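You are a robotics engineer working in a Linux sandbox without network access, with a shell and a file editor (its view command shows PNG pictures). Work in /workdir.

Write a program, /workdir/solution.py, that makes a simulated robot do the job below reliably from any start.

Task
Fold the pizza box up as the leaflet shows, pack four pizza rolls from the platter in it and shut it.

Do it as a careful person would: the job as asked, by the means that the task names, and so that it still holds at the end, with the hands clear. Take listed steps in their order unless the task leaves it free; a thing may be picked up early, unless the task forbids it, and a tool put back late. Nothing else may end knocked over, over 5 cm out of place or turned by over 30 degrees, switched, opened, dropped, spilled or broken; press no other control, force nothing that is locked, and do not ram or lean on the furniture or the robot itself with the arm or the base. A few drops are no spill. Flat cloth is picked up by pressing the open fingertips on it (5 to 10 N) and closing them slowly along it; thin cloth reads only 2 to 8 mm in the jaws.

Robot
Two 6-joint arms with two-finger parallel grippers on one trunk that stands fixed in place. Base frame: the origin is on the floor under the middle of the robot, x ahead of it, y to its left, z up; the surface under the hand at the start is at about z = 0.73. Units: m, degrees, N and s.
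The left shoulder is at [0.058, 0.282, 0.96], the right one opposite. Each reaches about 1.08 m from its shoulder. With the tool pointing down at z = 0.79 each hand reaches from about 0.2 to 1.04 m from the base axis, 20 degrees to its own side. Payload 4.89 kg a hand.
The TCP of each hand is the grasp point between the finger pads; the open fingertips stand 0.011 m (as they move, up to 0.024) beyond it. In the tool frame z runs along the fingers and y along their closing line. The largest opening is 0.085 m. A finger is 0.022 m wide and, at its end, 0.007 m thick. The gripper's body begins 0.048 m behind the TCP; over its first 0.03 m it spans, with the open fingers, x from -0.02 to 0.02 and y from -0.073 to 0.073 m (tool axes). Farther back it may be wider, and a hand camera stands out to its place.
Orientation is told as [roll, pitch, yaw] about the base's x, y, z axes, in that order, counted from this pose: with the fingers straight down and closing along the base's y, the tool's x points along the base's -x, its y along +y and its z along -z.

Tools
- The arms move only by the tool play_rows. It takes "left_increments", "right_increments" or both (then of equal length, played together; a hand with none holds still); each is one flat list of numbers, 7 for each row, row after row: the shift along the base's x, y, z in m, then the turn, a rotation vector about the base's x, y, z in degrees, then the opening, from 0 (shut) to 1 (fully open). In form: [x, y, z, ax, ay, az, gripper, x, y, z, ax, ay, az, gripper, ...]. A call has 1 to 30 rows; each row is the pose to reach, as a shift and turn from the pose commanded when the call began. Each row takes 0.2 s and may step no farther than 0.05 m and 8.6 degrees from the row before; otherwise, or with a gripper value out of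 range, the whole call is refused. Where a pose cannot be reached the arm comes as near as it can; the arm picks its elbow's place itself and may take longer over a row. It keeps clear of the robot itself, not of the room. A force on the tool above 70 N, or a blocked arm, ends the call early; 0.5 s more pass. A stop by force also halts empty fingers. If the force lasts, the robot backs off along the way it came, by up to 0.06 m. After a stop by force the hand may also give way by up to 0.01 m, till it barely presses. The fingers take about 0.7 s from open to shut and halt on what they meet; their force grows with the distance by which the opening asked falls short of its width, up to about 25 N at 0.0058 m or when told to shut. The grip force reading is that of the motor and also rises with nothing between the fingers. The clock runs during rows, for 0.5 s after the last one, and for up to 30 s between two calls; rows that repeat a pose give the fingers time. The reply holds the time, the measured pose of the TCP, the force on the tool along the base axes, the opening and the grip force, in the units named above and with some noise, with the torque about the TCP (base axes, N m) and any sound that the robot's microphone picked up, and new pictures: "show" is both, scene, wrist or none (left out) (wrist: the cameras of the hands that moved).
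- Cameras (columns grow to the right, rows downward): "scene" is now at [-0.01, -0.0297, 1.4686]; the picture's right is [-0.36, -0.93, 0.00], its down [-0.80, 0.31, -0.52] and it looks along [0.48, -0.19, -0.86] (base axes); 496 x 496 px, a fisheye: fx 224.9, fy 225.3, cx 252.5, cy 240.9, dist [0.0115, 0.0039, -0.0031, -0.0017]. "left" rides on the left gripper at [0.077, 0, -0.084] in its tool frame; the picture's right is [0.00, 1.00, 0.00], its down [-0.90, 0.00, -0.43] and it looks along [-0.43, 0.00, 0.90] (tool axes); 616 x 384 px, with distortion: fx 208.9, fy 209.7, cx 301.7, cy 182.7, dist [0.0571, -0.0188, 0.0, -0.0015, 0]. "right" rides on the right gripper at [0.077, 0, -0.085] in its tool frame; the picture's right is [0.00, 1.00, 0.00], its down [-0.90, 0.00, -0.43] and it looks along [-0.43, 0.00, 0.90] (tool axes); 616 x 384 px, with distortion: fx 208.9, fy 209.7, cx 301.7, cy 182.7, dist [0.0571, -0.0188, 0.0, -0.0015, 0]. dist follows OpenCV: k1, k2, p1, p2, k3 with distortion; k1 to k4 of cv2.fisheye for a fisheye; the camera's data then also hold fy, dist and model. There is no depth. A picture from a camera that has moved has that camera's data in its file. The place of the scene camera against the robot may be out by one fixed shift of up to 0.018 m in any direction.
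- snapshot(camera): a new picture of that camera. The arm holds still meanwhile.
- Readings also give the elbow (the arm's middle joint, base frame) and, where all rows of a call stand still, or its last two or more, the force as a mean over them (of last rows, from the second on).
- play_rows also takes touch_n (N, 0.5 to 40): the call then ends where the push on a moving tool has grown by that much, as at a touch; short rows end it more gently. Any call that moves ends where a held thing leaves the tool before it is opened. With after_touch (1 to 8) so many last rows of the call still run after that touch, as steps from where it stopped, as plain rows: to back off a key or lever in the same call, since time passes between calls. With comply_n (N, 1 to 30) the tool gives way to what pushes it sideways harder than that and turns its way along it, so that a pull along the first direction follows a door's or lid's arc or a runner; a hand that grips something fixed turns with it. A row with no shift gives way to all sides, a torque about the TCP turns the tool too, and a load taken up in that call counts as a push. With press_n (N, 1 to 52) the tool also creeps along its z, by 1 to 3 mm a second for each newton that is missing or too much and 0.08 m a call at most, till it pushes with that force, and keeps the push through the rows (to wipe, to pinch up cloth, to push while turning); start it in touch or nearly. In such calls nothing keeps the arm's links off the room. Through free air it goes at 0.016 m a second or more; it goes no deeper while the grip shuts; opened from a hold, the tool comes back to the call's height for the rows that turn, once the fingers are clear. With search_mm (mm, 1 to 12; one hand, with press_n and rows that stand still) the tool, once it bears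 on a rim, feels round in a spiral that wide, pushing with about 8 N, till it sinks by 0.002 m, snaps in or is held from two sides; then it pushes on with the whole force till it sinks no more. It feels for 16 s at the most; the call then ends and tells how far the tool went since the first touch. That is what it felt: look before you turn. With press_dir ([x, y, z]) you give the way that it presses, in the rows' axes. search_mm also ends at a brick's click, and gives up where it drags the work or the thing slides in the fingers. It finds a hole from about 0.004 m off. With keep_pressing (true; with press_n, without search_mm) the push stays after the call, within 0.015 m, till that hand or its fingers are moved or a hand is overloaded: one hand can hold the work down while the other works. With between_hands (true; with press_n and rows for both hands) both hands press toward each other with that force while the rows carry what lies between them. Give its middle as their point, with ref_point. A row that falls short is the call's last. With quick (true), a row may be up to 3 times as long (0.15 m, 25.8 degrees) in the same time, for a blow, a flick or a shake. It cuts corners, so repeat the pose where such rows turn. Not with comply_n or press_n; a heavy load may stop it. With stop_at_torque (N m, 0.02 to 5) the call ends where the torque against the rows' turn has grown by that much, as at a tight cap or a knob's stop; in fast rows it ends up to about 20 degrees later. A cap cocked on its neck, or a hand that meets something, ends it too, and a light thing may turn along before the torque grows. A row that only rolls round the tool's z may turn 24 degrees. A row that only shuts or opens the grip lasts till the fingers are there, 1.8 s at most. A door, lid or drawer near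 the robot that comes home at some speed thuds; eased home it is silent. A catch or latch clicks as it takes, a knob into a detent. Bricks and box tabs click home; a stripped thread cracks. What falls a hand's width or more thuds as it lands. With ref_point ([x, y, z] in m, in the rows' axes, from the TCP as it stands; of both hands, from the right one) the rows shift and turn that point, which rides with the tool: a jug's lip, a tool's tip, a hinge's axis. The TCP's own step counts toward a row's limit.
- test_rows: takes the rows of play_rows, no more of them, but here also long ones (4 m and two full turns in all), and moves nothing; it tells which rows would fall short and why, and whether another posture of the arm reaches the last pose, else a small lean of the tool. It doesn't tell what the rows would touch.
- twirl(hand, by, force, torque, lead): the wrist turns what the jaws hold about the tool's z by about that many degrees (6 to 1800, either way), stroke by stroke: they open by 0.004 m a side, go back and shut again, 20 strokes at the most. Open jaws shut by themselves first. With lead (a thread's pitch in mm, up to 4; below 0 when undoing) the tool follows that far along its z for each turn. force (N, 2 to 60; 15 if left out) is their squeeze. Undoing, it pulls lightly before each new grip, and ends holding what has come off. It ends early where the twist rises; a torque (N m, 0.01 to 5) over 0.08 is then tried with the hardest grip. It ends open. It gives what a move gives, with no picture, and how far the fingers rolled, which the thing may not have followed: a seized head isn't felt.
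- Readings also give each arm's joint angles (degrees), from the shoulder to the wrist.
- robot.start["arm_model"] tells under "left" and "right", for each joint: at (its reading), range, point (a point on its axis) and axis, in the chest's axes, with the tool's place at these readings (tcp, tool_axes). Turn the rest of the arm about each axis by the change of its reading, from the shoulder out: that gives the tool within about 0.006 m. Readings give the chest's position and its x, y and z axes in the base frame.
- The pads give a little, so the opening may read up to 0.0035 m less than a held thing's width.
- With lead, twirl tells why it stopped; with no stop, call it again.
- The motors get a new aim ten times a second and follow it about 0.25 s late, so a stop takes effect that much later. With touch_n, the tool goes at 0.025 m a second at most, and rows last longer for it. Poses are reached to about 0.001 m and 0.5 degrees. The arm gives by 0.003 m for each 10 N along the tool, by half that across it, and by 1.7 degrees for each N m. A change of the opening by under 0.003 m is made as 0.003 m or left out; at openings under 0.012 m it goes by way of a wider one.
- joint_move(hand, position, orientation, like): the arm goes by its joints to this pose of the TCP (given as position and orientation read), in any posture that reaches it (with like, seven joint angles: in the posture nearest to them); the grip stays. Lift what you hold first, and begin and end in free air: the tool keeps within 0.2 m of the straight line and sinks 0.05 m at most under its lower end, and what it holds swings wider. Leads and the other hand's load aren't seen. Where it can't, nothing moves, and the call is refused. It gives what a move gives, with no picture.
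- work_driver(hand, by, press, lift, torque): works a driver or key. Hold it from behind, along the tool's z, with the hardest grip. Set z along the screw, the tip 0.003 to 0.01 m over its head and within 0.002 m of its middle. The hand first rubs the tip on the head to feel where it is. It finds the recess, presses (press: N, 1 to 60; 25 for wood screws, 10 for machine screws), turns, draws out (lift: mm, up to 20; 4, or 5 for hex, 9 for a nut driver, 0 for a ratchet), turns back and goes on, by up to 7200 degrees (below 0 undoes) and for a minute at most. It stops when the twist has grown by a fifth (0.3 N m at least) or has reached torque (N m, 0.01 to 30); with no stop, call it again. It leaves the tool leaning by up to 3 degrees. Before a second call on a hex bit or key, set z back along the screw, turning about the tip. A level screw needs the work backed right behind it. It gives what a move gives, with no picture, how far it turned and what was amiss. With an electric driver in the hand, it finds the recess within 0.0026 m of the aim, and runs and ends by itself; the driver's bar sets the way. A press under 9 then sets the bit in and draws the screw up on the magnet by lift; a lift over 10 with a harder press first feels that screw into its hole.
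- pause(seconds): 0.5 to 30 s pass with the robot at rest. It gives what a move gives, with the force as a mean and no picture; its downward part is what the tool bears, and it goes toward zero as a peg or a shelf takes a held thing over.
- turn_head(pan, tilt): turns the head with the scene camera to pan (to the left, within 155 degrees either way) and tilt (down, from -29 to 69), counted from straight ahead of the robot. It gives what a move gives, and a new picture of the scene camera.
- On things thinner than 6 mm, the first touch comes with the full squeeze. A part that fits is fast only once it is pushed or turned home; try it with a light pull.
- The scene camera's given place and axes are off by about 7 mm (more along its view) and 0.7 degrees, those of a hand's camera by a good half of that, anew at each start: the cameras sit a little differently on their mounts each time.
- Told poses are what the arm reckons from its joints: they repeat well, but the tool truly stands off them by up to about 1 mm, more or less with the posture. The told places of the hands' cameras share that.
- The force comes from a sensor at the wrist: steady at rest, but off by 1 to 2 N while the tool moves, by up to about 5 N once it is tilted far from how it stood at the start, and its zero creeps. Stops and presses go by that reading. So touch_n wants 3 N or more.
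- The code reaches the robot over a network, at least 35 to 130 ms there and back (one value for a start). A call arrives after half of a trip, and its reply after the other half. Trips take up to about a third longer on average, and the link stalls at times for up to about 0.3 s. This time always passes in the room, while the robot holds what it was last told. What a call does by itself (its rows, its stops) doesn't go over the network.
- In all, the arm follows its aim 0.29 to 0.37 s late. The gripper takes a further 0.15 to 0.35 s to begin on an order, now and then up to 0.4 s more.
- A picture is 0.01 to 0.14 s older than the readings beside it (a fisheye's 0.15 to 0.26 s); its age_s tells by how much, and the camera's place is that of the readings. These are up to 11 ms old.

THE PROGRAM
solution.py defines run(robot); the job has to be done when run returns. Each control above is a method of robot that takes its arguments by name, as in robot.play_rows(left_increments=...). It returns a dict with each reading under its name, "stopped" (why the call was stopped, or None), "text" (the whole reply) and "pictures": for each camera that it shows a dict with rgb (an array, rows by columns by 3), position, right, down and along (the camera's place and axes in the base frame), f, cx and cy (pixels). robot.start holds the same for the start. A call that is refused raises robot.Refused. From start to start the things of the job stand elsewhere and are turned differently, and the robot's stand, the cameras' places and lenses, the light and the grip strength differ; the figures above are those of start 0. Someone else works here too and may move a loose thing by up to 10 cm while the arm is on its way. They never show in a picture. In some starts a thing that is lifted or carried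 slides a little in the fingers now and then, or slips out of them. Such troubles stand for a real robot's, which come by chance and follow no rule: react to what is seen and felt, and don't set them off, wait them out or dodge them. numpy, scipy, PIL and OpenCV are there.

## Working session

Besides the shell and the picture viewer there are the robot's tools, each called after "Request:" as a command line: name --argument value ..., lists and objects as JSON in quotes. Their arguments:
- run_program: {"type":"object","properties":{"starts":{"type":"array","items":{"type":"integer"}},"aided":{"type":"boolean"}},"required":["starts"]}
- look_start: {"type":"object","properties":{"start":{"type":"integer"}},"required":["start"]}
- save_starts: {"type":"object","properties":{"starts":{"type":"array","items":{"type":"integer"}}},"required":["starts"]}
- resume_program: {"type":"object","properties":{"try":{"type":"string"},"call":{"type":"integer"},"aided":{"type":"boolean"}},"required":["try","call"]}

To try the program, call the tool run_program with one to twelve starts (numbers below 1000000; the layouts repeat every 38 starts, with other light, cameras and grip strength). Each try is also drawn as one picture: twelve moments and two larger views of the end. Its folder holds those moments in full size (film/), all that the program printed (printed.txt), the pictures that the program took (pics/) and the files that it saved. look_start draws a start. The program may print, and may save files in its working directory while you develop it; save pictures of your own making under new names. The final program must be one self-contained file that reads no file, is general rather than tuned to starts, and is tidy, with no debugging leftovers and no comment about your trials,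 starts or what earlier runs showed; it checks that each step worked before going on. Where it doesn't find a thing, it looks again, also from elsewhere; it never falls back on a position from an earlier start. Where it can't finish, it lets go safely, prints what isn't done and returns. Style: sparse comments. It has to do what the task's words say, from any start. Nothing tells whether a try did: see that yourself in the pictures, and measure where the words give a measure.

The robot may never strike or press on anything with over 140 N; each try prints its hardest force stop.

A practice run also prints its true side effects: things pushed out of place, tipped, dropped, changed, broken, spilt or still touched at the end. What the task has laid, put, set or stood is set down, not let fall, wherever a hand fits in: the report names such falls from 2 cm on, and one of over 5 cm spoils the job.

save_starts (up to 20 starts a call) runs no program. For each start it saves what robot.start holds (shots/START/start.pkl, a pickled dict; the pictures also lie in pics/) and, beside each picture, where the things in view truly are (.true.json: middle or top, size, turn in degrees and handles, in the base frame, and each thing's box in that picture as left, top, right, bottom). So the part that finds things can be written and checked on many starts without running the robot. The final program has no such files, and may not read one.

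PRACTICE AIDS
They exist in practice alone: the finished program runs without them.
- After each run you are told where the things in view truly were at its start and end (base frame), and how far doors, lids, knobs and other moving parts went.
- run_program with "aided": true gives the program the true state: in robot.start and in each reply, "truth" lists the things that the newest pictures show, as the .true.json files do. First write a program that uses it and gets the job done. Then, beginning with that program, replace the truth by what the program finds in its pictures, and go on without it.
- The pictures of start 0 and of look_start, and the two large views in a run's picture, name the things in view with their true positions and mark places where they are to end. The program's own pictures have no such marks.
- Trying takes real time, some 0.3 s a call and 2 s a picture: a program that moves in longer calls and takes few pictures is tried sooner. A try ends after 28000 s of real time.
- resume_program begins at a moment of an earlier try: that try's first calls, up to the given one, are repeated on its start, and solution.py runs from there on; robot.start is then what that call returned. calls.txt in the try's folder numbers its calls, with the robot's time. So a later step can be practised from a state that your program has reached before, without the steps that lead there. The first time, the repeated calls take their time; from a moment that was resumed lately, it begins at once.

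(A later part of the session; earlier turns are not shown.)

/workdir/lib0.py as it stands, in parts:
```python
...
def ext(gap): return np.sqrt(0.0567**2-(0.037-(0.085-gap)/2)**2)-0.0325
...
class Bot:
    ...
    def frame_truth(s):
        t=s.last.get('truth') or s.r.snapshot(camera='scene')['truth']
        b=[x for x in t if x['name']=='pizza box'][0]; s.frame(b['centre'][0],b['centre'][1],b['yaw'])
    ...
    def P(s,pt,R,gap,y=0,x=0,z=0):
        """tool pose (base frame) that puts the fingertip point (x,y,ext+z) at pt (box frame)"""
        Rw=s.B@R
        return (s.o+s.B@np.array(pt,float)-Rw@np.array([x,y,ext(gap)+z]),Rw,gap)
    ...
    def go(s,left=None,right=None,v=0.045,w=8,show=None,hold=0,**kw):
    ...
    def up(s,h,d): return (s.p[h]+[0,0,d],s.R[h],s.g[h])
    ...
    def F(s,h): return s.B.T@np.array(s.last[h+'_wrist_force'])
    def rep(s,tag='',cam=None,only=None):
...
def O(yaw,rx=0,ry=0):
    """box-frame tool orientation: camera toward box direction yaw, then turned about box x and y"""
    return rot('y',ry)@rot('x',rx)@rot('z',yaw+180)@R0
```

Request:
run_program --starts '[25]'

```text
start 25: the program crashed; ended at 0 s after 1 calls; force stops 0; side effects: none; picture: runs/007_start25/film.png
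truly, at the start (base frame, m): pizza box middle [0.645, -0.137, 0.731], turned 144.0 degrees; pizza roll middle [0.817, 0.108, 0.745], turned 124.0 degrees; pizza box inside top [0.644, -0.138, 0.733], turned 144.0 degrees; pizza roll middle [0.866, 0.176, 0.745], turned 54.0 degrees; pizza roll middle [0.941, 0.122, 0.745], turned -166.0 degrees; pizza roll middle [0.892, 0.054, 0.745], turned -96.0 degrees; pizza box back wall middle [0.576, -0.231, 0.731], turned to -0.0 degrees (shut 90.0, open 0.0); pizza box left back ear middle [0.667, -0.297, 0.731], turned to 0.0 degrees (shut 90.0, open 0.0); pizza box lid middle [0.51, -0.322, 0.731], turned to 0.0 degrees (shut 90.0, open 0.0); pizza box left lid wing middle [0.59, -0.385, 0.731], turned to 0.0 degrees (shut 90.0, open 0.0); pizza box left side middle [0.736, -0.203, 0.731], turned to 0.0 degrees (shut 90.0, open 0.0); pizza box right back ear middle [0.486, -0.165, 0.731], turned to 0.0 degrees (shut 90.0, open 0.0); pizza box right lid wing middle [0.426, -0.264, 0.731], turned to 0.0 degrees (shut 90.0, open 0.0); pizza box right side middle [0.555, -0.07, 0.731], turned to 0.0 degrees (shut 90.0, open 0.0); pizza box lid flap middle [0.446, -0.408, 0.731], turned to 0.0 degrees (shut 90.0, open 0.0); pizza box leaflet middle [0.91, -0.307, 0.863], turned -118.0 degrees
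truly, at the end (base frame, m): pizza box middle [0.645, -0.137, 0.731], turned 144.0 degrees; pizza roll middle [0.817, 0.108, 0.745], turned 124.0 degrees; pizza box inside top [0.644, -0.138, 0.733], turned 144.0 degrees; pizza roll middle [0.866, 0.176, 0.745], turned 54.0 degrees; pizza roll middle [0.941, 0.122, 0.745], turned -166.0 degrees; pizza roll middle [0.892, 0.054, 0.745], turned -96.0 degrees; pizza box back wall middle [0.576, -0.231, 0.731], turned to -0.0 degrees (shut 90.0, open 0.0); pizza box left back ear middle [0.667, -0.297, 0.731], turned to 0.0 degrees (shut 90.0, open 0.0); pizza box lid middle [0.51, -0.322, 0.731], turned to 0.0 degrees (shut 90.0, open 0.0); pizza box left lid wing middle [0.59, -0.385, 0.731], turned to 0.0 degrees (shut 90.0, open 0.0); pizza box left side middle [0.736, -0.203, 0.731], turned to 0.0 degrees (shut 90.0, open 0.0); pizza box right back ear middle [0.486, -0.165, 0.731], turned to 0.0 degrees (shut 90.0, open 0.0); pizza box right lid wing middle [0.426, -0.264, 0.731], turned to 0.0 degrees (shut 90.0, open 0.0); pizza box right side middle [0.555, -0.07, 0.731], turned to 0.0 degrees (shut 90.0, open 0.0); pizza box lid flap middle [0.446, -0.408, 0.731], turned to 0.0 degrees (shut 90.0, open 0.0); pizza box leaflet middle [0.91, -0.307, 0.863], turned -118.0 degrees
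truly, parts that move: pizza box back wall turns from 90 (shut) to 0 (open) degrees: -0 at the start, -0 to -0 on the way, -0 at the end; pizza box left back ear turns from 90 (shut) to 0 (open) degrees: 0 at the start, 0 to 0 on the way, 0 at the end; pizza box lid turns from 90 (shut) to 0 (open) degrees: 0 at the start, 0 to 0 on the way, 0 at the end; pizza box left lid wing turns from 90 (shut) to 0 (open) degrees: 0 at the start, 0 to 0 on the way, 0 at the end; pizza box left side turns from 90 (shut) to 0 (open) degrees: 0 at the start, 0 to 0 on the way, 0 at the end; pizza box right back ear turns from 90 (shut) to 0 (open) degrees: 0 at the start, 0 to 0 on the way, 0 at the end; pizza box right lid wing turns from 90 (shut) to 0 (open) degrees: 0 at the start, 0 to 0 on the way, 0 at the end; pizza box right side turns from 90 (shut) to 0 (open) degrees: 0 at the start, 0 to 0 on the way, 0 at the end
Traceback (most recent call last):
  File "solution.py", line 80, in run
    b=Bot(robot); b.frame_truth()
                  ~~~~~~~~~~~~~^^
  File "solution.py", line 20, in frame_truth
    t=s.last.get('truth') or s.r.snapshot(camera='scene')['truth']
                             ~~~~~~~~~~~~~~~~~~~~~~~~~~~~^^^^^^^^^
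KeyError: 'truth'
```

Request:
run_program --starts '[25]' --aided true

```text
start 25: the program ran to its end; ended at 14 s after 5 calls; force stops 0; side effects: none; picture: runs/008_start25/film.png
truly, at the start (base frame, m): pizza box middle [0.645, -0.137, 0.731], turned 144.0 degrees; pizza roll middle [0.817, 0.108, 0.745], turned 124.0 degrees; pizza box inside top [0.644, -0.138, 0.733], turned 144.0 degrees; pizza roll middle [0.866, 0.176, 0.745], turned 54.0 degrees; pizza roll middle [0.941, 0.122, 0.745], turned -166.0 degrees; pizza roll middle [0.892, 0.054, 0.745], turned -96.0 degrees; pizza box back wall middle [0.576, -0.231, 0.731], turned to -0.0 degrees (shut 90.0, open 0.0); pizza box left back ear middle [0.667, -0.297, 0.731], turned to 0.0 degrees (shut 90.0, open 0.0); pizza box lid middle [0.51, -0.322, 0.731], turned to 0.0 degrees (shut 90.0, open 0.0); pizza box left lid wing middle [0.59, -0.385, 0.731], turned to 0.0 degrees (shut 90.0, open 0.0); pizza box left side middle [0.736, -0.203, 0.731], turned to 0.0 degrees (shut 90.0, open 0.0); pizza box right back ear middle [0.486, -0.165, 0.731], turned to 0.0 degrees (shut 90.0, open 0.0); pizza box right lid wing middle [0.426, -0.264, 0.731], turned to 0.0 degrees (shut 90.0, open 0.0); pizza box right side middle [0.555, -0.07, 0.731], turned to 0.0 degrees (shut 90.0, open 0.0); pizza box lid flap middle [0.446, -0.408, 0.731], turned to 0.0 degrees (shut 90.0, open 0.0); pizza box leaflet middle [0.91, -0.307, 0.863], turned -118.0 degrees
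truly, at the end (base frame, m): pizza box middle [0.645, -0.137, 0.731], turned 144.0 degrees; pizza roll middle [0.817, 0.108, 0.745], turned 124.0 degrees; pizza box inside top [0.644, -0.138, 0.733], turned 144.0 degrees; pizza roll middle [0.866, 0.176, 0.745], turned 54.0 degrees; pizza roll middle [0.941, 0.122, 0.745], turned -166.0 degrees; pizza roll middle [0.892, 0.054, 0.745], turned -96.0 degrees; pizza box right front ear middle [0.624, 0.024, 0.731], turned to -0.0 degrees (shut 90.0, open 0.0); pizza box right side middle [0.555, -0.07, 0.731], turned to 0.0 degrees (shut 90.0, open 0.0); pizza box inner wall middle [0.748, 0.004, 0.731], turned to 0.0 degrees (shut 90.0, open 0.0); pizza box wall top middle [0.732, -0.019, 0.731], turned to -0.0 degrees (shut 90.0, open 0.0); pizza box front wall middle [0.714, -0.042, 0.731], turned to -0.0 degrees (shut 90.0, open 0.0); pizza box right back ear middle [0.486, -0.165, 0.731], turned to 0.0 degrees (shut 90.0, open 0.0); platter middle [0.879, 0.115, 0.735], turned -126.0 degrees; pizza box left front ear middle [0.805, -0.108, 0.731], turned to -0.0 degrees (shut 90.0, open 0.0); pizza box back wall middle [0.576, -0.231, 0.731], turned to -0.0 degrees (shut 90.0, open 0.0)
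truly, parts that move: pizza box back wall turns from 90 (shut) to 0 (open) degrees: -0 at the start, -0 to -0 on the way, -0 at the end; pizza box left back ear turns from 90 (shut) to 0 (open) degrees: 0 at the start, 0 to 0 on the way, 0 at the end; pizza box lid turns from 90 (shut) to 0 (open) degrees: 0 at the start, 0 to 0 on the way, 0 at the end; pizza box left lid wing turns from 90 (shut) to 0 (open) degrees: 0 at the start, 0 to 0 on the way, 0 at the end; pizza box left side turns from 90 (shut) to 0 (open) degrees: 0 at the start, 0 to 0 on the way, 0 at the end; pizza box right back ear turns from 90 (shut) to 0 (open) degrees: 0 at the start, 0 to 0 on the way, 0 at the end; pizza box right lid wing turns from 90 (shut) to 0 (open) degrees: 0 at the start, 0 to 0 on the way, 0 at the end; pizza box right side turns from 90 (shut) to 0 (open) degrees: 0 at the start, 0 to 0 on the way, 0 at the end
None t: 14.4
left_position: [0.5501, 0.1501, 0.9501]
left_orientation: [0.1, -0.2, -0.1]
left_wrist_force: [-0.2, -0.3, -0.1]
left_mean force: [-0.21, -0.38, -0.04]
left_wrist_torque: [0.05, -0.04, -0.01]
left_finger_gap: 0.03
left_finger_force: 0.1
left_joint angles: [15.0, 13.0, 0.0, 104.7, 117.8, 90.1, 14.9]
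left_elbow: [0.1509, 0.388, 1.3741]
right_position: [0.5496, 0.0397, 1.1337]
right_orientation: [0.4, -65.1, 89.5]
right_wrist_force: [-0.3, 2.5, 0.8]
right_mean force: [-0.36, 2.69, 0.63]
right_wrist_torque: [-0.24, 0.02, -0.02]
right_finger_gap: 0.0852
right_finger_force: 0.1
right_joint angles: [11.9, 12.1, 0.0, 105.3, 141.4, 27.5, -63.1]
right_elbow: [0.1461, -0.3949, 1.376]
left joints allow a turn about the tool's z of: [190.0, -160.0]
right joints allow a turn about the tool's z of: [240.0, -110.0]
chest position: [0.0001, -0.0, 0.9598]
chest axes: [[1.0, 0.0, 0.0], [0.0, 1.0, 0.0], [0.0, 0.0, 1.0]]
head pan, tilt: [-12.4, 57.6]
```

```bash
cd /workdir; cat > sheet.py <<'EOF'
import sys,glob
from PIL import Image, ImageDraw
# sheet.py run pattern [cols] [scale] [from] [to] [crop]
run=sorted(glob.glob('runs/*'))[-1] if sys.argv[1]=='last' else glob.glob('runs/%s*'%sys.argv[1])[0]
f=sorted(sum([glob.glob(run+'/pics/*%s.png'%p) for p in sys.argv[2].split(',')],[]))
f=[x for x in f if '/000_' not in x]
cols=int(sys.argv[3]) if len(sys.argv)>3 else 3; sc=float(sys.argv[4]) if len(sys.argv)>4 else 1
if len(sys.argv)>6: f=f[int(sys.argv[5]):(None if sys.argv[6]=='e' else int(sys.argv[6]))]
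ims=[]
for x in f:
    m=Image.open(x).convert('RGB')
    if 'scene' not in x: m=m.rotate(180)
    if len(sys.argv)>7: m=m.crop(tuple(map(int,sys.argv[7].split(','))))
    m=m.resize((int(m.width*sc),int(m.height*sc)),Image.LANCZOS); ImageDraw.Draw(m).text((3,3),x.split('/')[-1],fill=(255,255,0)); ims.append(m)
w=max(m.width for m in ims); h=max(m.height for m in ims)
W=Image.new('RGB',(w*cols,h*((len(ims)+cols-1)//cols)))
for i,m in enumerate(ims): W.paste(m,(w*(i%cols),h*(i//cols)))
W.save('tmp/a.png'); print(run,len(ims),W.size)
EOF
python3 sheet.py last right 2 2.2 0 e 130,100,500,384
```

```text
runs/008_start25 4 (1628, 1248)
```

View /workdir/tmp/a.png

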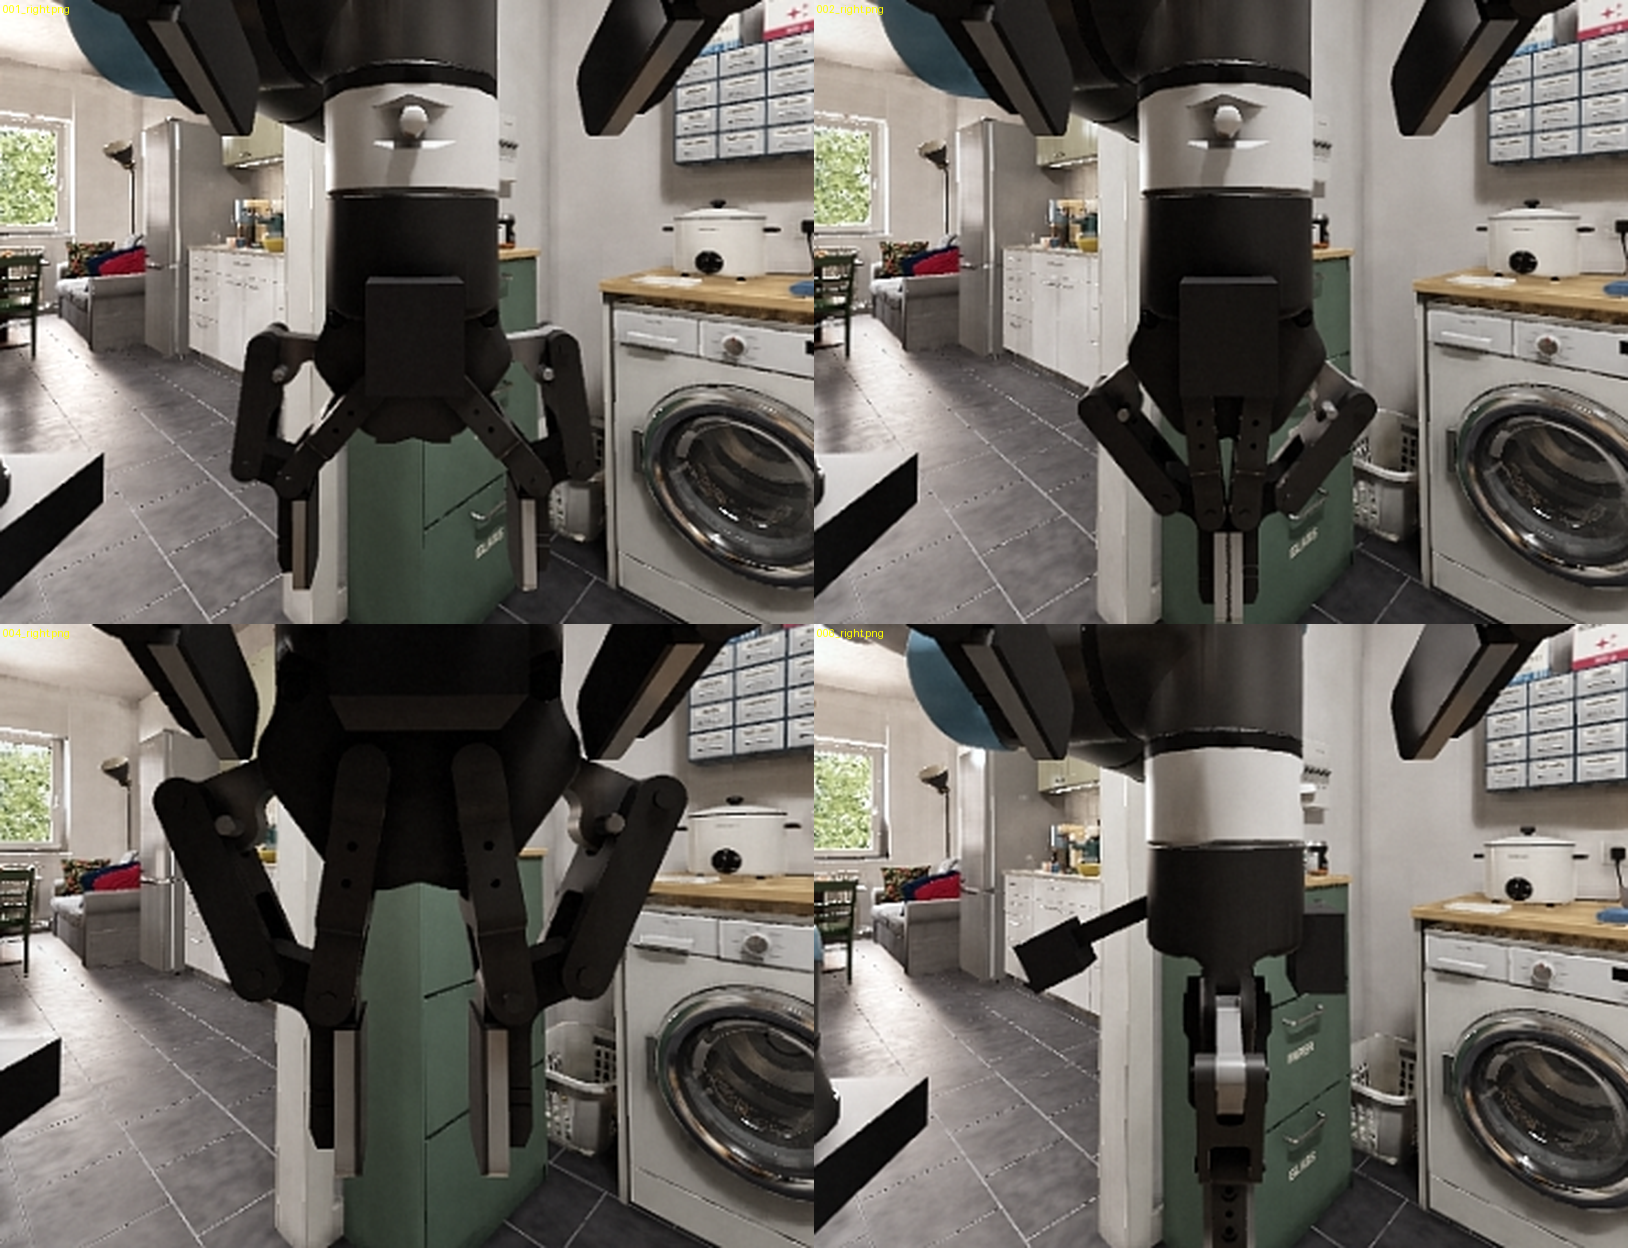

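```bash
cd /workdir
cat lib0.py > solution.py; cat >> solution.py <<'EOF'
def run(robot):
    b=Bot(robot); b.frame_truth()
    H=O(90,rx=-30); W=O(-90,ry=10); g=0.05; s=np.sign(W[0,1])
    b.go(left=b.P([0.145,0,0.10],W,g,y=s*g/2),right=b.P([0,0.04,0.08],H,0.06))
    b.go(left=b.P([0.145,0,0.01],W,g,y=s*g/2),right=b.P([0,0.04,0.015],H,0.06))
    b.go(left=b.P([0.145,0,-0.005],W,g,y=s*g/2),touch_n=4,v=0.002); b.rep('touch')
    b.go(left=b.up(L,0.0005),right=b.P([0,0.04,0.003],H,0.06),hold=2,show='wrist'); b.rep('rel')
    b.go(left=(b.p[L]+b.B@[-0.005,0,0],b.R[L],g),hold=2); b.rep('in')
    for i in range(12):
        b.go(left=(b.p[L]+b.B@[-0.001,0,0],b.R[L],g),hold=2); b.rep('in')
        if b.F(L)[0]>4: break
    b.rep('',cam='left')
    for i in range(8):
        b.go(left=(b.p[L]+b.B@[-0.0002*(i+1),0,0.003],b.R[L],g),hold=2,show='wrist'); b.rep('up')
EOF
```

```text
(no output)
```

Request:
run_program --starts '[25]' --aided true

```text
start 25: the program ran to its end; ended at 29 s after 20 calls; force stops 0; side effects: pizza box is still touched; picture: runs/009_start25/film.png
truly, at the start (base frame, m): pizza box middle [0.645, -0.137, 0.731], turned 144.0 degrees; pizza roll middle [0.817, 0.108, 0.745], turned 124.0 degrees; pizza box inside top [0.644, -0.138, 0.733], turned 144.0 degrees; pizza roll middle [0.866, 0.176, 0.745], turned 54.0 degrees; pizza roll middle [0.941, 0.122, 0.745], turned -166.0 degrees; pizza roll middle [0.892, 0.054, 0.745], turned -96.0 degrees; pizza box back wall middle [0.576, -0.231, 0.731], turned to -0.0 degrees (shut 90.0, open 0.0); pizza box left back ear middle [0.667, -0.297, 0.731], turned to 0.0 degrees (shut 90.0, open 0.0); pizza box lid middle [0.51, -0.322, 0.731], turned to 0.0 degrees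 (shut 90.0, open 0.0); pizza box left lid wing middle [0.59, -0.385, 0.731], turned to 0.0 degrees (shut 90.0, open 0.0); pizza box left side middle [0.736, -0.203, 0.731], turned to 0.0 degrees (shut 90.0, open 0.0); pizza box right back ear middle [0.486, -0.165, 0.731], turned to 0.0 degrees (shut 90.0, open 0.0); pizza box right lid wing middle [0.426, -0.264, 0.731], turned to 0.0 degrees (shut 90.0, open 0.0); pizza box right side middle [0.555, -0.07, 0.731], turned to 0.0 degrees (shut 90.0, open 0.0); pizza box lid flap middle [0.446, -0.408, 0.731], turned to 0.0 degrees (shut 90.0, open 0.0); pizza box leaflet middle [0.91, -0.307, 0.863], turned -118.0 degrees
truly, at the end (base frame, m): pizza box middle [0.646, -0.137, 0.731], turned 144.0 degrees; pizza roll middle [0.817, 0.108, 0.745], turned 124.0 degrees; pizza box inside top [0.645, -0.138, 0.733], turned 144.0 degrees; pizza roll middle [0.866, 0.176, 0.745], turned 54.0 degrees; pizza roll middle [0.941, 0.122, 0.745], turned -166.0 degrees; pizza roll middle [0.892, 0.054, 0.745], turned -96.0 degrees; pizza box right side middle [0.555, -0.071, 0.731], turned to 0.0 degrees (shut 90.0, open 0.0); pizza box back wall middle [0.576, -0.232, 0.731], turned to 0.0 degrees (shut 90.0, open 0.0); pizza box left side middle [0.736, -0.203, 0.732], turned to 0.0 degrees (shut 90.0, open 0.0); pizza box right back ear middle [0.486, -0.165, 0.731], turned to 0.0 degrees (shut 90.0, open 0.0); pizza box right front ear middle [0.625, 0.024, 0.732], turned to -0.0 degrees (shut 90.0, open 0.0); pizza box left back ear middle [0.667, -0.297, 0.732], turned to 0.0 degrees (shut 90.0, open 0.0); pizza box front wall middle [0.715, -0.042, 0.732], turned to 0.0 degrees (shut 90.0, open 0.0); pizza box lid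 middle [0.51, -0.322, 0.731], turned to -0.0 degrees (shut 90.0, open 0.0); pizza box wall top middle [0.732, -0.019, 0.732], turned to -0.0 degrees (shut 90.0, open 0.0); pizza box left front ear middle [0.806, -0.109, 0.732], turned to 0.0 degrees (shut 90.0, open 0.0)
truly, parts that move: pizza box back wall turns from 90 (shut) to 0 (open) degrees: -0 at the start, -0 to -0 on the way, 0 at the end; pizza box left back ear turns from 90 (shut) to 0 (open) degrees: 0 at the start, 0 to 0 on the way, 0 at the end; pizza box lid turns from 90 (shut) to 0 (open) degrees: 0 at the start, 0 to 0 on the way, -0 at the end; pizza box left lid wing turns from 90 (shut) to 0 (open) degrees: 0 at the start, 0 to 0 on the way, 0 at the end; pizza box left side turns from 90 (shut) to 0 (open) degrees: 0 at the start, 0 to 0 on the way, 0 at the end; pizza box right back ear turns from 90 (shut) to 0 (open) degrees: 0 at the start, 0 to 0 on the way, 0 at the end; pizza box right lid wing turns from 90 (shut) to 0 (open) degrees: 0 at the start, 0 to 0 on the way, 0 at the end; pizza box right side turns from 90 (shut) to 0 (open) degrees: 0 at the start, 0 to 5.7 on the way, 0 at the end
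  STOP stopped in row 7 (left hand): the force on the tool changed by as much
#3 touch t7 L(120.4 0.1 5.6) F(0.6 -0.3 1.4) g50.4 R(-0.2 40.1 14.6) F(0.4 -0.8 0.6) g60.4
#4 rel t9 L(120.4 0.2 5.7) F(0.5 -0.1 0.6) g50.4 R(-0.4 39.7 8.8) F(1.3 0.1 13.4) g61.2 box(0 0 1 yaw0 tilt0)
#5 in t10 L(116.3 0.0 6.3) F(0.4 -0.3 0.3) g50.4 R(-0.4 39.7 8.8) F(1.3 0.2 13.8) g61.2
#6 in t11 L(114.9 0.6 6.4) F(0.4 -0.4 0.4) g50.4 R(-0.4 39.7 8.8) F(1.4 -0.1 13.4) g61.2
#7 in t13 L(114.3 0.3 6.7) F(0.5 -0.4 0.4) g50.4 R(-0.4 39.7 8.8) F(1.6 0.2 13.4) g61.2
#8 in t14 L(112.8 -0.3 6.2) F(0.3 -0.2 0.3) g50.4 R(-0.4 39.7 8.8) F(1.2 -0.3 13.2) g61.2
#9 in t15 L(111.8 0.0 5.9) F(1.1 -1.0 0.4) g50.4 R(-0.4 39.7 8.8) F(1.4 -0.0 13.3) g61.2
#10 in t17 L(111.5 -0.0 6.0) F(2.5 0.7 0.1) g50.8 R(-0.4 39.6 8.8) F(1.1 0.0 13.5) g61.2
#11 in t18 L(110.7 -0.2 6.1) F(5.0 -0.3 0.6) g50.8 R(-0.7 39.7 8.7) F(0.4 -0.2 15.0) g61.2
#12  t18 L(110.7 -0.2 6.1) F(5.0 -0.3 0.6) g50.8 R(-0.7 39.7 8.7) F(0.4 -0.2 15.0) g61.2 box(-1 -1 1 yaw0 tilt0)
#13 up t20 L(110.7 -0.1 8.6) F(4.1 -1.5 -0.9) g50.8 R(-0.7 39.7 8.7) F(0.3 -0.4 15.1) g61.2 box(-1 -1 1 yaw0 tilt0) RS=3
#14 up t21 L(110.4 0.1 11.2) F(3.4 -1.3 -1.4) g50.8 R(-0.7 39.7 8.7) F(0.3 -0.5 15.4) g61.2 box(-1 -1 1 yaw0 tilt0) RS=6
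#15 up t22 L(108.4 0.2 15.4) F(0.1 -0.4 0.4) g50.4 R(-0.7 39.7 8.7) F(0.3 -0.4 15.1) g61.2 box(-1 -1 1 yaw0 tilt0)
#16 up t24 L(107.8 -0.1 18.8) F(-0.4 -0.0 0.0) g50.4 R(-0.7 39.7 8.7) F(0.3 -0.3 15.2) g61.2 box(-1 -1 1 yaw0 tilt0)
#17 up t25 L(106.8 0.4 20.9) F(0.1 -0.3 0.0) g50.4 R(-0.6 39.8 8.7) F(0.8 -0.6 15.4) g61.2 box(-1 -1 1 yaw0 tilt0)
#18 up t26 L(106.0 -0.0 24.3) F(0.2 0.1 0.5) g50.4 R(-0.6 39.8 8.7) F(0.5 -0.5 15.0) g61.2 box(-1 -1 1 yaw0 tilt0)
#19 up t28 L(104.2 -0.0 27.5) F(0.2 -0.3 0.3) g50.4 R(-0.6 39.8 8.7) F(0.3 -0.5 15.1) g61.2 box(-1 -1 1 yaw0 tilt0)
#20 up t29 L(103.0 -0.5 30.7) F(0.5 -0.4 0.0) g50.4 R(-0.6 39.8 8.7) F(1.0 -0.5 14.9) g61.2 box(-1 -1 1 yaw0 tilt0)
```

```bash
cd /workdir; cat lib0.py > solution.py; cat >> solution.py <<'EOF'
def run(robot):
    b=Bot(robot); b.frame_truth()
    H=O(90,rx=-30); W=O(-90,ry=4); g=0.05; s=np.sign(W[0,1])
    b.go(left=b.P([0.143,0,0.10],W,g,y=s*g/2),right=b.P([0,0.04,0.08],H,0.06))
    b.go(left=b.P([0.143,0,0.01],W,g,y=s*g/2),right=b.P([0,0.04,0.015],H,0.06))
    b.go(left=b.P([0.143,0,0.0002],W,g,y=s*g/2),right=b.P([0,0.04,0.000],H,0.06),v=0.003,hold=2); b.rep('down')
    for x in (0.138,0.136,0.134):
        b.go(left=b.P([x,0,0.0002],W,g,y=s*g/2),hold=2); b.rep('in')
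    def arc(t,r,phi): 
        return b.P([0.0865+r*np.cos(np.radians(t)),0,0.0002+0.051*np.sin(np.radians(t))],O(-90,ry=phi),g,y=s*g/2)
    for t in (5,10,15,20,30,40):
        b.go(left=arc(t,0.0475,4+min(20,t)),hold=2,show='wrist'); b.rep('up%d'%t)
    for x in (0.115,0.105,0.095,0.088):
        b.go(left=b.P([x,0,0.03],O(-90,ry=15),g,y=s*g/2),hold=2,show='wrist'); b.rep('in')
    b.go(left=b.P([0.14,0,0.03],O(-90,ry=15),0.085,y=s*0.0425),hold=2,show='wrist',v=0.01); b.rep('out')
    b.go(left=b.up(L,0.06),show='wrist'); b.rep('free')
    robot.pause(seconds=10); b.rep('later',cam='left')
EOF
```

```text
(no output)
```

Request:
run_program --starts '[25]' --aided true

```text
start 25: the program ran to its end; ended at 39 s after 20 calls; force stops 0; side effects: pizza box is still touched; picture: runs/010_start25/film.png
truly, at the start (base frame, m): pizza box middle [0.645, -0.137, 0.731], turned 144.0 degrees; pizza roll middle [0.817, 0.108, 0.745], turned 124.0 degrees; pizza box inside top [0.644, -0.138, 0.733], turned 144.0 degrees; pizza roll middle [0.866, 0.176, 0.745], turned 54.0 degrees; pizza roll middle [0.941, 0.122, 0.745], turned -166.0 degrees; pizza roll middle [0.892, 0.054, 0.745], turned -96.0 degrees; pizza box back wall middle [0.576, -0.231, 0.731], turned to -0.0 degrees (shut 90.0, open 0.0); pizza box left back ear middle [0.667, -0.297, 0.731], turned to 0.0 degrees (shut 90.0, open 0.0); pizza box lid middle [0.51, -0.322, 0.731], turned to 0.0 degrees (shut 90.0, open 0.0); pizza box left lid wing middle [0.59, -0.385, 0.731], turned to 0.0 degrees (shut 90.0, open 0.0); pizza box left side middle [0.736, -0.203, 0.731], turned to 0.0 degrees (shut 90.0, open 0.0); pizza box right back ear middle [0.486, -0.165, 0.731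], turned to 0.0 degrees (shut 90.0, open 0.0); pizza box right lid wing middle [0.426, -0.264, 0.731], turned to 0.0 degrees (shut 90.0, open 0.0); pizza box right side middle [0.555, -0.07, 0.731], turned to 0.0 degrees (shut 90.0, open 0.0); pizza box lid flap middle [0.446, -0.408, 0.731], turned to 0.0 degrees (shut 90.0, open 0.0); pizza box leaflet middle [0.91, -0.307, 0.863], turned -118.0 degrees
truly, at the end (base frame, m): pizza box middle [0.645, -0.137, 0.731], turned 144.0 degrees; pizza roll middle [0.817, 0.108, 0.745], turned 124.0 degrees; pizza box inside top [0.644, -0.138, 0.733], turned 144.0 degrees; pizza roll middle [0.866, 0.176, 0.745], turned 54.0 degrees; pizza roll middle [0.941, 0.122, 0.745], turned -166.0 degrees; pizza roll middle [0.892, 0.054, 0.745], turned -96.0 degrees; pizza box back wall middle [0.576, -0.231, 0.731], turned to 0.0 degrees (shut 90.0, open 0.0); pizza box right side middle [0.555, -0.07, 0.732], turned to 0.5 degrees (shut 90.0, open 0.0); pizza box left side middle [0.736, -0.203, 0.731], turned to 0.0 degrees (shut 90.0, open 0.0); pizza box left back ear middle [0.667, -0.297, 0.731], turned to 0.0 degrees (shut 90.0, open 0.0); pizza box right back ear middle [0.486, -0.165, 0.732], turned to 0.0 degrees (shut 90.0, open 0.0); pizza box right front ear middle [0.624, 0.024, 0.732], turned to 0.0 degrees (shut 90.0, open 0.0); pizza box front wall middle [0.715, -0.042, 0.731], turned to -0.0 degrees (shut 90.0, open 0.0); pizza box lid middle [0.51, -0.322, 0.731], turned to -0.0 degrees (shut 90.0, open 0.0); pizza box wall top middle [0.732, -0.019, 0.731], turned to -0.0 degrees (shut 90.0, open 0.0); pizza box left front ear middle [0.805, -0.108, 0.732], turned to -0.0 degrees (shut 90.0, open 0.0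)
truly, parts that move: pizza box back wall turns from 90 (shut) to 0 (open) degrees: -0 at the start, -0 to -0 on the way, 0 at the end; pizza box left back ear turns from 90 (shut) to 0 (open) degrees: 0 at the start, 0 to 0 on the way, 0 at the end; pizza box lid turns from 90 (shut) to 0 (open) degrees: 0 at the start, 0 to 0 on the way, -0 at the end; pizza box left lid wing turns from 90 (shut) to 0 (open) degrees: 0 at the start, 0 to 0 on the way, 0 at the end; pizza box left side turns from 90 (shut) to 0 (open) degrees: 0 at the start, 0 to 0 on the way, 0 at the end; pizza box right back ear turns from 90 (shut) to 0 (open) degrees: 0 at the start, 0 to 0 on the way, 0 at the end; pizza box right lid wing turns from 90 (shut) to 0 (open) degrees: 0 at the start, 0 to 0 on the way, 0 at the end; pizza box right side turns from 90 (shut) to 0 (open) degrees: 0 at the start, 0 to 3.6 on the way, 0.5 at the end
#3 down t7 L(118.4 -0.0 2.5) F(-0.1 0.2 2.2) g50.4 R(-0.3 39.5 8.4) F(1.1 -0.5 19.7) g61.6
#4 in t9 L(113.4 0.2 2.7) F(1.6 0.5 3.0) g50.8 R(-0.3 39.6 8.5) F(0.8 -0.1 19.5) g62.0
#5 in t10 L(111.8 0.3 2.8) F(1.9 -0.6 2.6) g50.8 R(-0.3 39.6 8.5) F(1.0 -0.2 19.7) g62.0
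#6 in t11 L(111.4 0.3 2.6) F(5.1 -0.9 3.5) g51.2 R(-0.2 39.5 8.5) F(0.9 -0.4 19.6) g62.0
#7 up5 t13 L(111.2 0.2 7.8) F(4.1 0.4 -0.9) g50.8 R(-0.3 39.6 8.5) F(0.9 -0.2 19.5) g62.0 box(0 0 1 yaw0 tilt0) RS=4
#8 up10 t14 L(109.9 0.0 15.6) F(-0.0 -0.3 0.1) g50.4 R(-0.4 39.5 8.5) F(1.5 -0.7 19.7) g62.0 box(0 0 1 yaw0 tilt0)
#9 up15 t15 L(109.2 0.1 21.8) F(-0.2 -0.5 0.5) g50.4 R(-0.4 39.5 8.5) F(1.0 -0.4 19.5) g62.0 box(0 0 1 yaw0 tilt0)
#10 up20 t17 L(109.2 0.4 28.2) F(-0.1 -1.1 0.7) g50.4 R(-0.3 39.6 8.5) F(1.3 -0.6 19.6) g62.0 box(0 0 1 yaw0 tilt0)
#11 up30 t18 L(105.3 -0.2 35.8) F(-0.3 -1.0 0.4) g50.4 R(-0.3 39.6 8.5) F(1.0 -0.2 19.6) g62.0 box(0 0 1 yaw0 tilt0)
#12 up40 t20 L(100.8 0.2 43.4) F(-0.0 -1.0 0.6) g50.4 R(-0.3 39.6 8.5) F(1.2 -0.3 19.8) g62.0 box(0 0 1 yaw0 tilt0)
#13 in t21 L(91.7 -0.0 36.8) F(0.1 -0.3 0.7) g50.4 R(-0.3 39.6 8.5) F(1.4 -0.4 19.9) g62.0 box(0 0 1 yaw0 tilt0)
#14 in t22 L(81.3 0.4 36.4) F(-0.1 -0.5 0.4) g50.4 R(-0.2 39.5 8.5) F(1.4 -0.4 19.7) g62.0 box(0 0 1 yaw0 tilt0)
#15 in t24 L(71.3 0.4 36.8) F(-0.1 -0.4 0.6) g50.4 R(-0.2 39.5 8.5) F(1.4 -0.4 19.7) g62.0 box(0 0 1 yaw0 tilt0)
#16 in t25 L(64.4 -0.0 36.2) F(0.1 -0.2 0.6) g50.4 R(-0.2 39.5 8.5) F(0.9 -0.1 19.5) g62.0 box(0 0 1 yaw0 tilt0)
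#17 out t27 L(99.1 0.4 41.1) F(-0.0 -0.3 0.1) g85.2 R(-0.3 39.6 8.5) F(1.0 -0.7 19.6) g62.0 box(0 0 1 yaw0 tilt0)
#18 free t28 L(99.2 0.4 101.5) F(-0.1 -0.2 0.2) g85.2 R(-0.3 39.6 8.5) F(0.4 -0.5 19.3) g62.0 box(0 0 1 yaw0 tilt0)
#19 later t28 L(99.2 0.4 101.5) F(-0.1 -0.2 0.2) g85.2 R(-0.3 39.6 8.5) F(0.4 -0.5 19.3) g62.0 box(0 0 1 yaw0 tilt0)
```

```bash
cd /workdir; cat lib0.py > solution.py; cat >> solution.py <<'EOF'
def run(robot):
    b=Bot(robot); b.frame_truth()
    H=O(90,rx=-20); W=O(-90,ry=4); g=0.05; s=np.sign(W[0,1])
    b.go(left=b.P([0.143,0,0.10],W,g,y=s*g/2),right=b.P([0,0.02,0.08],H,0.06))
    b.go(right=b.P([0,0.02,0.015],H,0.06))
    b.go(right=b.P([0,0.02,-0.004],H,0.06),v=0.003)
    for r in (0.045,0.042):
        b.go(left=b.P([0.143,0,0.01],W,g,y=s*g/2))
        b.go(left=b.P([0.143,0,0.0002],W,g,y=s*g/2),v=0.003,hold=2); b.rep('down')
        def arc(t,r,phi): 
            return b.P([0.0865+r*np.cos(np.radians(t)),0,0.0002+0.049*np.sin(np.radians(t))],O(-90,ry=phi),g,y=s*g/2)
        b.go(left=arc(0,r,4),v=0.002,hold=2); b.rep('in')
        for t in (3,6,9,12,16,20,30,40):
            b.go(left=arc(t,r+0.0001*t,4+min(20,t/2)),hold=2,show='wrist'); b.rep('up%d'%t)
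            a=[x['now'] for x in b.last['truth'] if x['name']=='pizza box right side'][0]
            if a<1: break
        else: break
    for x in (0.115,0.105,0.095,0.088):
        b.go(left=b.P([x,0,0.03],O(-90,ry=15),g,y=s*g/2),hold=2,show='wrist'); b.rep('in')
    b.go(left=b.P([0.14,0,0.03],O(-90,ry=15),0.085,y=s*0.0425),hold=2,show='wrist',v=0.01); b.rep('out')
    b.go(left=b.up(L,0.06),show='wrist'); b.rep('free')
    robot.pause(seconds=10); b.rep('later',cam='left')
EOF
```

```text
(no output)
```

Request:
run_program --starts '[25]' --aided true

```text
start 25: the program ran to its end; ended at 52 s after 27 calls; force stops 0; side effects: pizza box is still touched; picture: runs/011_start25/film.png
truly, at the start (base frame, m): pizza box middle [0.645, -0.137, 0.731], turned 144.0 degrees; pizza roll middle [0.817, 0.108, 0.745], turned 124.0 degrees; pizza box inside top [0.644, -0.138, 0.733], turned 144.0 degrees; pizza roll middle [0.866, 0.176, 0.745], turned 54.0 degrees; pizza roll middle [0.941, 0.122, 0.745], turned -166.0 degrees; pizza roll middle [0.892, 0.054, 0.745], turned -96.0 degrees; pizza box back wall middle [0.576, -0.231, 0.731], turned to -0.0 degrees (shut 90.0, open 0.0); pizza box left back ear middle [0.667, -0.297, 0.731], turned to 0.0 degrees (shut 90.0, open 0.0); pizza box lid middle [0.51, -0.322, 0.731], turned to 0.0 degrees (shut 90.0, open 0.0); pizza box left lid wing middle [0.59, -0.385, 0.731], turned to 0.0 degrees (shut 90.0, open 0.0); pizza box left side middle [0.736, -0.203, 0.731], turned to 0.0 degrees (shut 90.0, open 0.0); pizza box right back ear middle [0.486, -0.165, 0.731], turned to 0.0 degrees (shut 90.0, open 0.0); pizza box right lid wing middle [0.426, -0.264, 0.731], turned to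 0.0 degrees (shut 90.0, open 0.0); pizza box right side middle [0.555, -0.07, 0.731], turned to 0.0 degrees (shut 90.0, open 0.0); pizza box lid flap middle [0.446, -0.408, 0.731], turned to 0.0 degrees (shut 90.0, open 0.0); pizza box leaflet middle [0.91, -0.307, 0.863], turned -118.0 degrees
truly, at the end (base frame, m): pizza box middle [0.648, -0.139, 0.731], turned 144.0 degrees; pizza roll middle [0.817, 0.108, 0.745], turned 124.0 degrees; pizza box inside top [0.647, -0.14, 0.733], turned 144.0 degrees; pizza roll middle [0.941, 0.122, 0.745], turned -166.0 degrees; pizza roll middle [0.892, 0.054, 0.745], turned -96.0 degrees; pizza box back wall middle [0.579, -0.233, 0.731], turned to 0.0 degrees (shut 90.0, open 0.0); pizza box right side middle [0.558, -0.072, 0.731], turned to 0.0 degrees (shut 90.0, open 0.0); pizza box left side middle [0.739, -0.205, 0.732], turned to 0.0 degrees (shut 90.0, open 0.0); pizza box right back ear middle [0.489, -0.166, 0.732], turned to 0.1 degrees (shut 90.0, open 0.0); pizza box front wall middle [0.718, -0.044, 0.732], turned to 0.0 degrees (shut 90.0, open 0.0); pizza box left back ear middle [0.669, -0.299, 0.732], turned to 0.0 degrees (shut 90.0, open 0.0); pizza box right front ear middle [0.628, 0.022, 0.732], turned to 0.0 degrees (shut 90.0, open 0.0); pizza box wall top middle [0.735, -0.021, 0.732], turned to -0.0 degrees (shut 90.0, open 0.0); pizza box left front ear middle [0.808, -0.11, 0.732], turned to 0.0 degrees (shut 90.0, open 0.0); pizza box inner wall middle [0.752, 0.002, 0.732], turned to -0.0 degrees (shut 90.0, open 0.0); pizza box lid middle [0.512, -0.323, 0.731], turned to -0.0 degrees (shut 90.0, open 0.0)
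truly, parts that move: pizza box back wall turns from 90 (shut) to 0 (open) degrees: -0 at the start, -0 to -0 on the way, 0 at the end; pizza box left back ear turns from 90 (shut) to 0 (open) degrees: 0 at the start, 0 to 0 on the way, 0 at the end; pizza box lid turns from 90 (shut) to 0 (open) degrees: 0 at the start, 0 to 0 on the way, -0 at the end; pizza box left lid wing turns from 90 (shut) to 0 (open) degrees: 0 at the start, 0 to 0 on the way, 0 at the end; pizza box left side turns from 90 (shut) to 0 (open) degrees: 0 at the start, 0 to 0 on the way, 0 at the end; pizza box right back ear turns from 90 (shut) to 0 (open) degrees: 0 at the start, 0 to 0.1 on the way, 0.1 at the end; pizza box right lid wing turns from 90 (shut) to 0 (open) degrees: 0 at the start, 0 to 0 on the way, 0 at the end; pizza box right side turns from 90 (shut) to 0 (open) degrees: 0 at the start, 0 to 8.7 on the way, 0 at the end
#5 down t10 L(118.8 0.5 2.5) F(-0.0 -0.1 1.2) g50.4 R(-0.5 20.1 6.7) F(2.2 1.9 23.1) g62.4
#6 in t13 L(110.9 -0.2 2.2) F(9.4 -1.2 3.7) g51.6 R(-0.6 20.1 6.7) F(1.3 1.7 22.5) g62.4
#7 up3 t14 L(110.1 -0.1 4.3) F(7.5 0.0 0.0) g51.2 R(-1.0 20.1 6.7) F(1.2 1.6 22.9) g62.4 box(-1 -1 1 yaw0 tilt0) RS=1
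#8 up6 t16 L(109.9 -0.1 7.0) F(6.5 -1.0 -0.9) g51.2 R(-0.9 20.0 6.7) F(1.4 1.4 22.7) g62.4 box(-1 -1 1 yaw0 tilt0) RS=4
#9 up9 t17 L(109.7 -0.2 10.1) F(5.2 -1.2 -1.5) g50.8 R(-0.9 20.0 6.7) F(1.2 1.5 22.9) g62.4 box(-1 -1 1 yaw0 tilt0) RS=6
#10 up12 t18 L(109.6 0.0 13.0) F(4.5 -1.2 -2.1) g50.8 R(-1.0 19.9 6.7) F(1.0 1.5 22.9) g62.4 box(-1 -1 1 yaw0 tilt0) RS=8
#11 up16 t20 L(107.3 0.0 19.3) F(0.3 -0.4 0.5) g50.4 R(-1.0 19.9 6.6) F(1.3 1.2 22.8) g62.4 box(-1 -1 1 yaw0 tilt0)
#13 down t23 L(118.8 0.6 2.5) F(-0.2 -0.3 2.1) g50.4 R(-0.9 20.0 6.6) F(1.2 1.4 22.7) g62.4
#14 in t25 L(107.6 0.0 2.2) F(10.7 -0.4 2.1) g51.6 R(-1.5 20.3 6.8) F(-0.1 1.5 21.8) g62.4
#15 up3 t27 L(107.6 -0.1 4.0) F(8.8 -0.5 -0.4) g51.6 R(-1.5 20.3 6.8) F(-0.2 1.2 21.7) g62.4 box(-4 -0 1 yaw0 tilt0) RS=1
#16 up6 t28 L(107.6 -0.3 6.8) F(7.3 0.2 -0.9) g51.2 R(-1.6 20.2 6.8) F(-0.2 1.3 21.9) g62.4 box(-4 -0 1 yaw0 tilt0) RS=4
#17 up9 t29 L(107.0 0.0 10.4) F(7.2 0.3 -1.7) g51.2 R(-1.6 20.2 6.8) F(0.0 1.6 22.0) g62.4 box(-4 -0 1 yaw0 tilt0) RS=7
#18 up12 t31 L(106.9 0.1 12.9) F(5.4 -0.6 -2.0) g51.2 R(-1.6 20.2 6.8) F(-0.3 1.0 22.1) g62.4 box(-4 -0 1 yaw0 tilt0) RS=9
#19 up16 t32 L(104.7 0.2 19.1) F(-0.1 -0.6 0.7) g50.4 R(-1.7 20.2 6.8) F(0.1 1.3 22.0) g62.4 box(-4 -0 1 yaw0 tilt0)
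#20 in t34 L(91.3 0.2 36.8) F(0.1 -0.0 0.5) g50.4 R(-1.7 20.2 6.8) F(0.0 1.1 22.3) g62.4 box(-4 -0 1 yaw0 tilt0)
#21 in t35 L(81.9 0.3 36.5) F(0.2 -0.2 0.6) g50.4 R(-1.6 20.2 6.7) F(0.1 1.6 22.2) g62.4 box(-4 -0 1 yaw0 tilt0)
#22 in t36 L(71.5 -0.0 36.3) F(0.1 -0.0 0.7) g50.4 R(-1.6 20.2 6.7) F(0.2 1.0 22.3) g62.4 box(-4 -0 1 yaw0 tilt0)
#23 in t38 L(64.7 0.5 36.9) F(0.3 -0.6 0.7) g50.4 R(-1.6 20.2 6.7) F(-0.0 1.1 22.0) g62.4 box(-4 -0 1 yaw0 tilt0)
#24 out t40 L(99.5 -0.2 41.1) F(-0.4 -0.4 0.7) g85.2 R(-1.7 20.2 6.7) F(-0.0 1.6 22.2) g62.4 box(-4 -0 1 yaw0 tilt0)
#25 free t41 L(99.7 0.1 100.8) F(-0.0 -0.6 0.1) g85.2 R(-1.7 20.2 6.8) F(-0.7 1.3 22.0) g62.4 box(-4 -0 1 yaw0 tilt0)
#26 later t41 L(99.7 0.1 100.8) F(-0.0 -0.6 0.1) g85.2 R(-1.7 20.2 6.8) F(-0.7 1.3 22.0) g62.4 box(-4 -0 1 yaw0 tilt0)
```

```bash
cd /workdir; cat lib0.py > solution.py; cat >> solution.py <<'EOF'
def run(robot):
    b=Bot(robot); b.frame_truth()
    H=O(90,rx=-20); W=O(-90,ry=4); g=0.05; s=np.sign(W[0,1])
    b.go(left=b.P([0.143,0,0.10],W,g,y=s*g/2),right=b.P([0,0.02,0.08],H,0.06))
    b.go(right=b.P([0,0.02,0.015],H,0.06))
    b.go(right=b.P([0,0.02,-0.009],H,0.06),v=0.003)
    for r in (0.044,0.041):
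        b.go(left=b.P([0.143,0,0.01],W,g,y=s*g/2))
        b.go(left=b.P([0.143,0,0.0002],W,g,y=s*g/2),v=0.003,hold=2); b.rep('down')
        def arc(t,r,phi): 
            return b.P([0.0865+r*np.cos(np.radians(t)),0,0.0002+(r+0.002)*np.sin(np.radians(t))],O(-90,ry=phi),g,y=s*g/2)
        b.go(left=arc(0,r,4),v=0.002,hold=2); b.rep('in')
        t0=0
        for t in (10,20,30,40,50):
            b.go(left=[arc(u,r,4+u/2) for u in range(t0+5,t+1,5)],hold=2,show='wrist'); b.rep('up%d'%t); t0=t
            a=[x['now'] for x in b.last['truth'] if x['name']=='pizza box right side'][0]
            if a<1: break
        else: break
    b.go(left=b.P([0.14,0,0.03],O(-90,ry=15),0.085,y=s*0.0425),hold=2,show='wrist',v=0.01); b.rep('out')
    b.go(left=b.up(L,0.06),show='wrist'); b.rep('free')
    b.last=robot.pause(seconds=10); b.n+=1; b.rep('later',cam='left')
EOF
```

```text
(no output)
```

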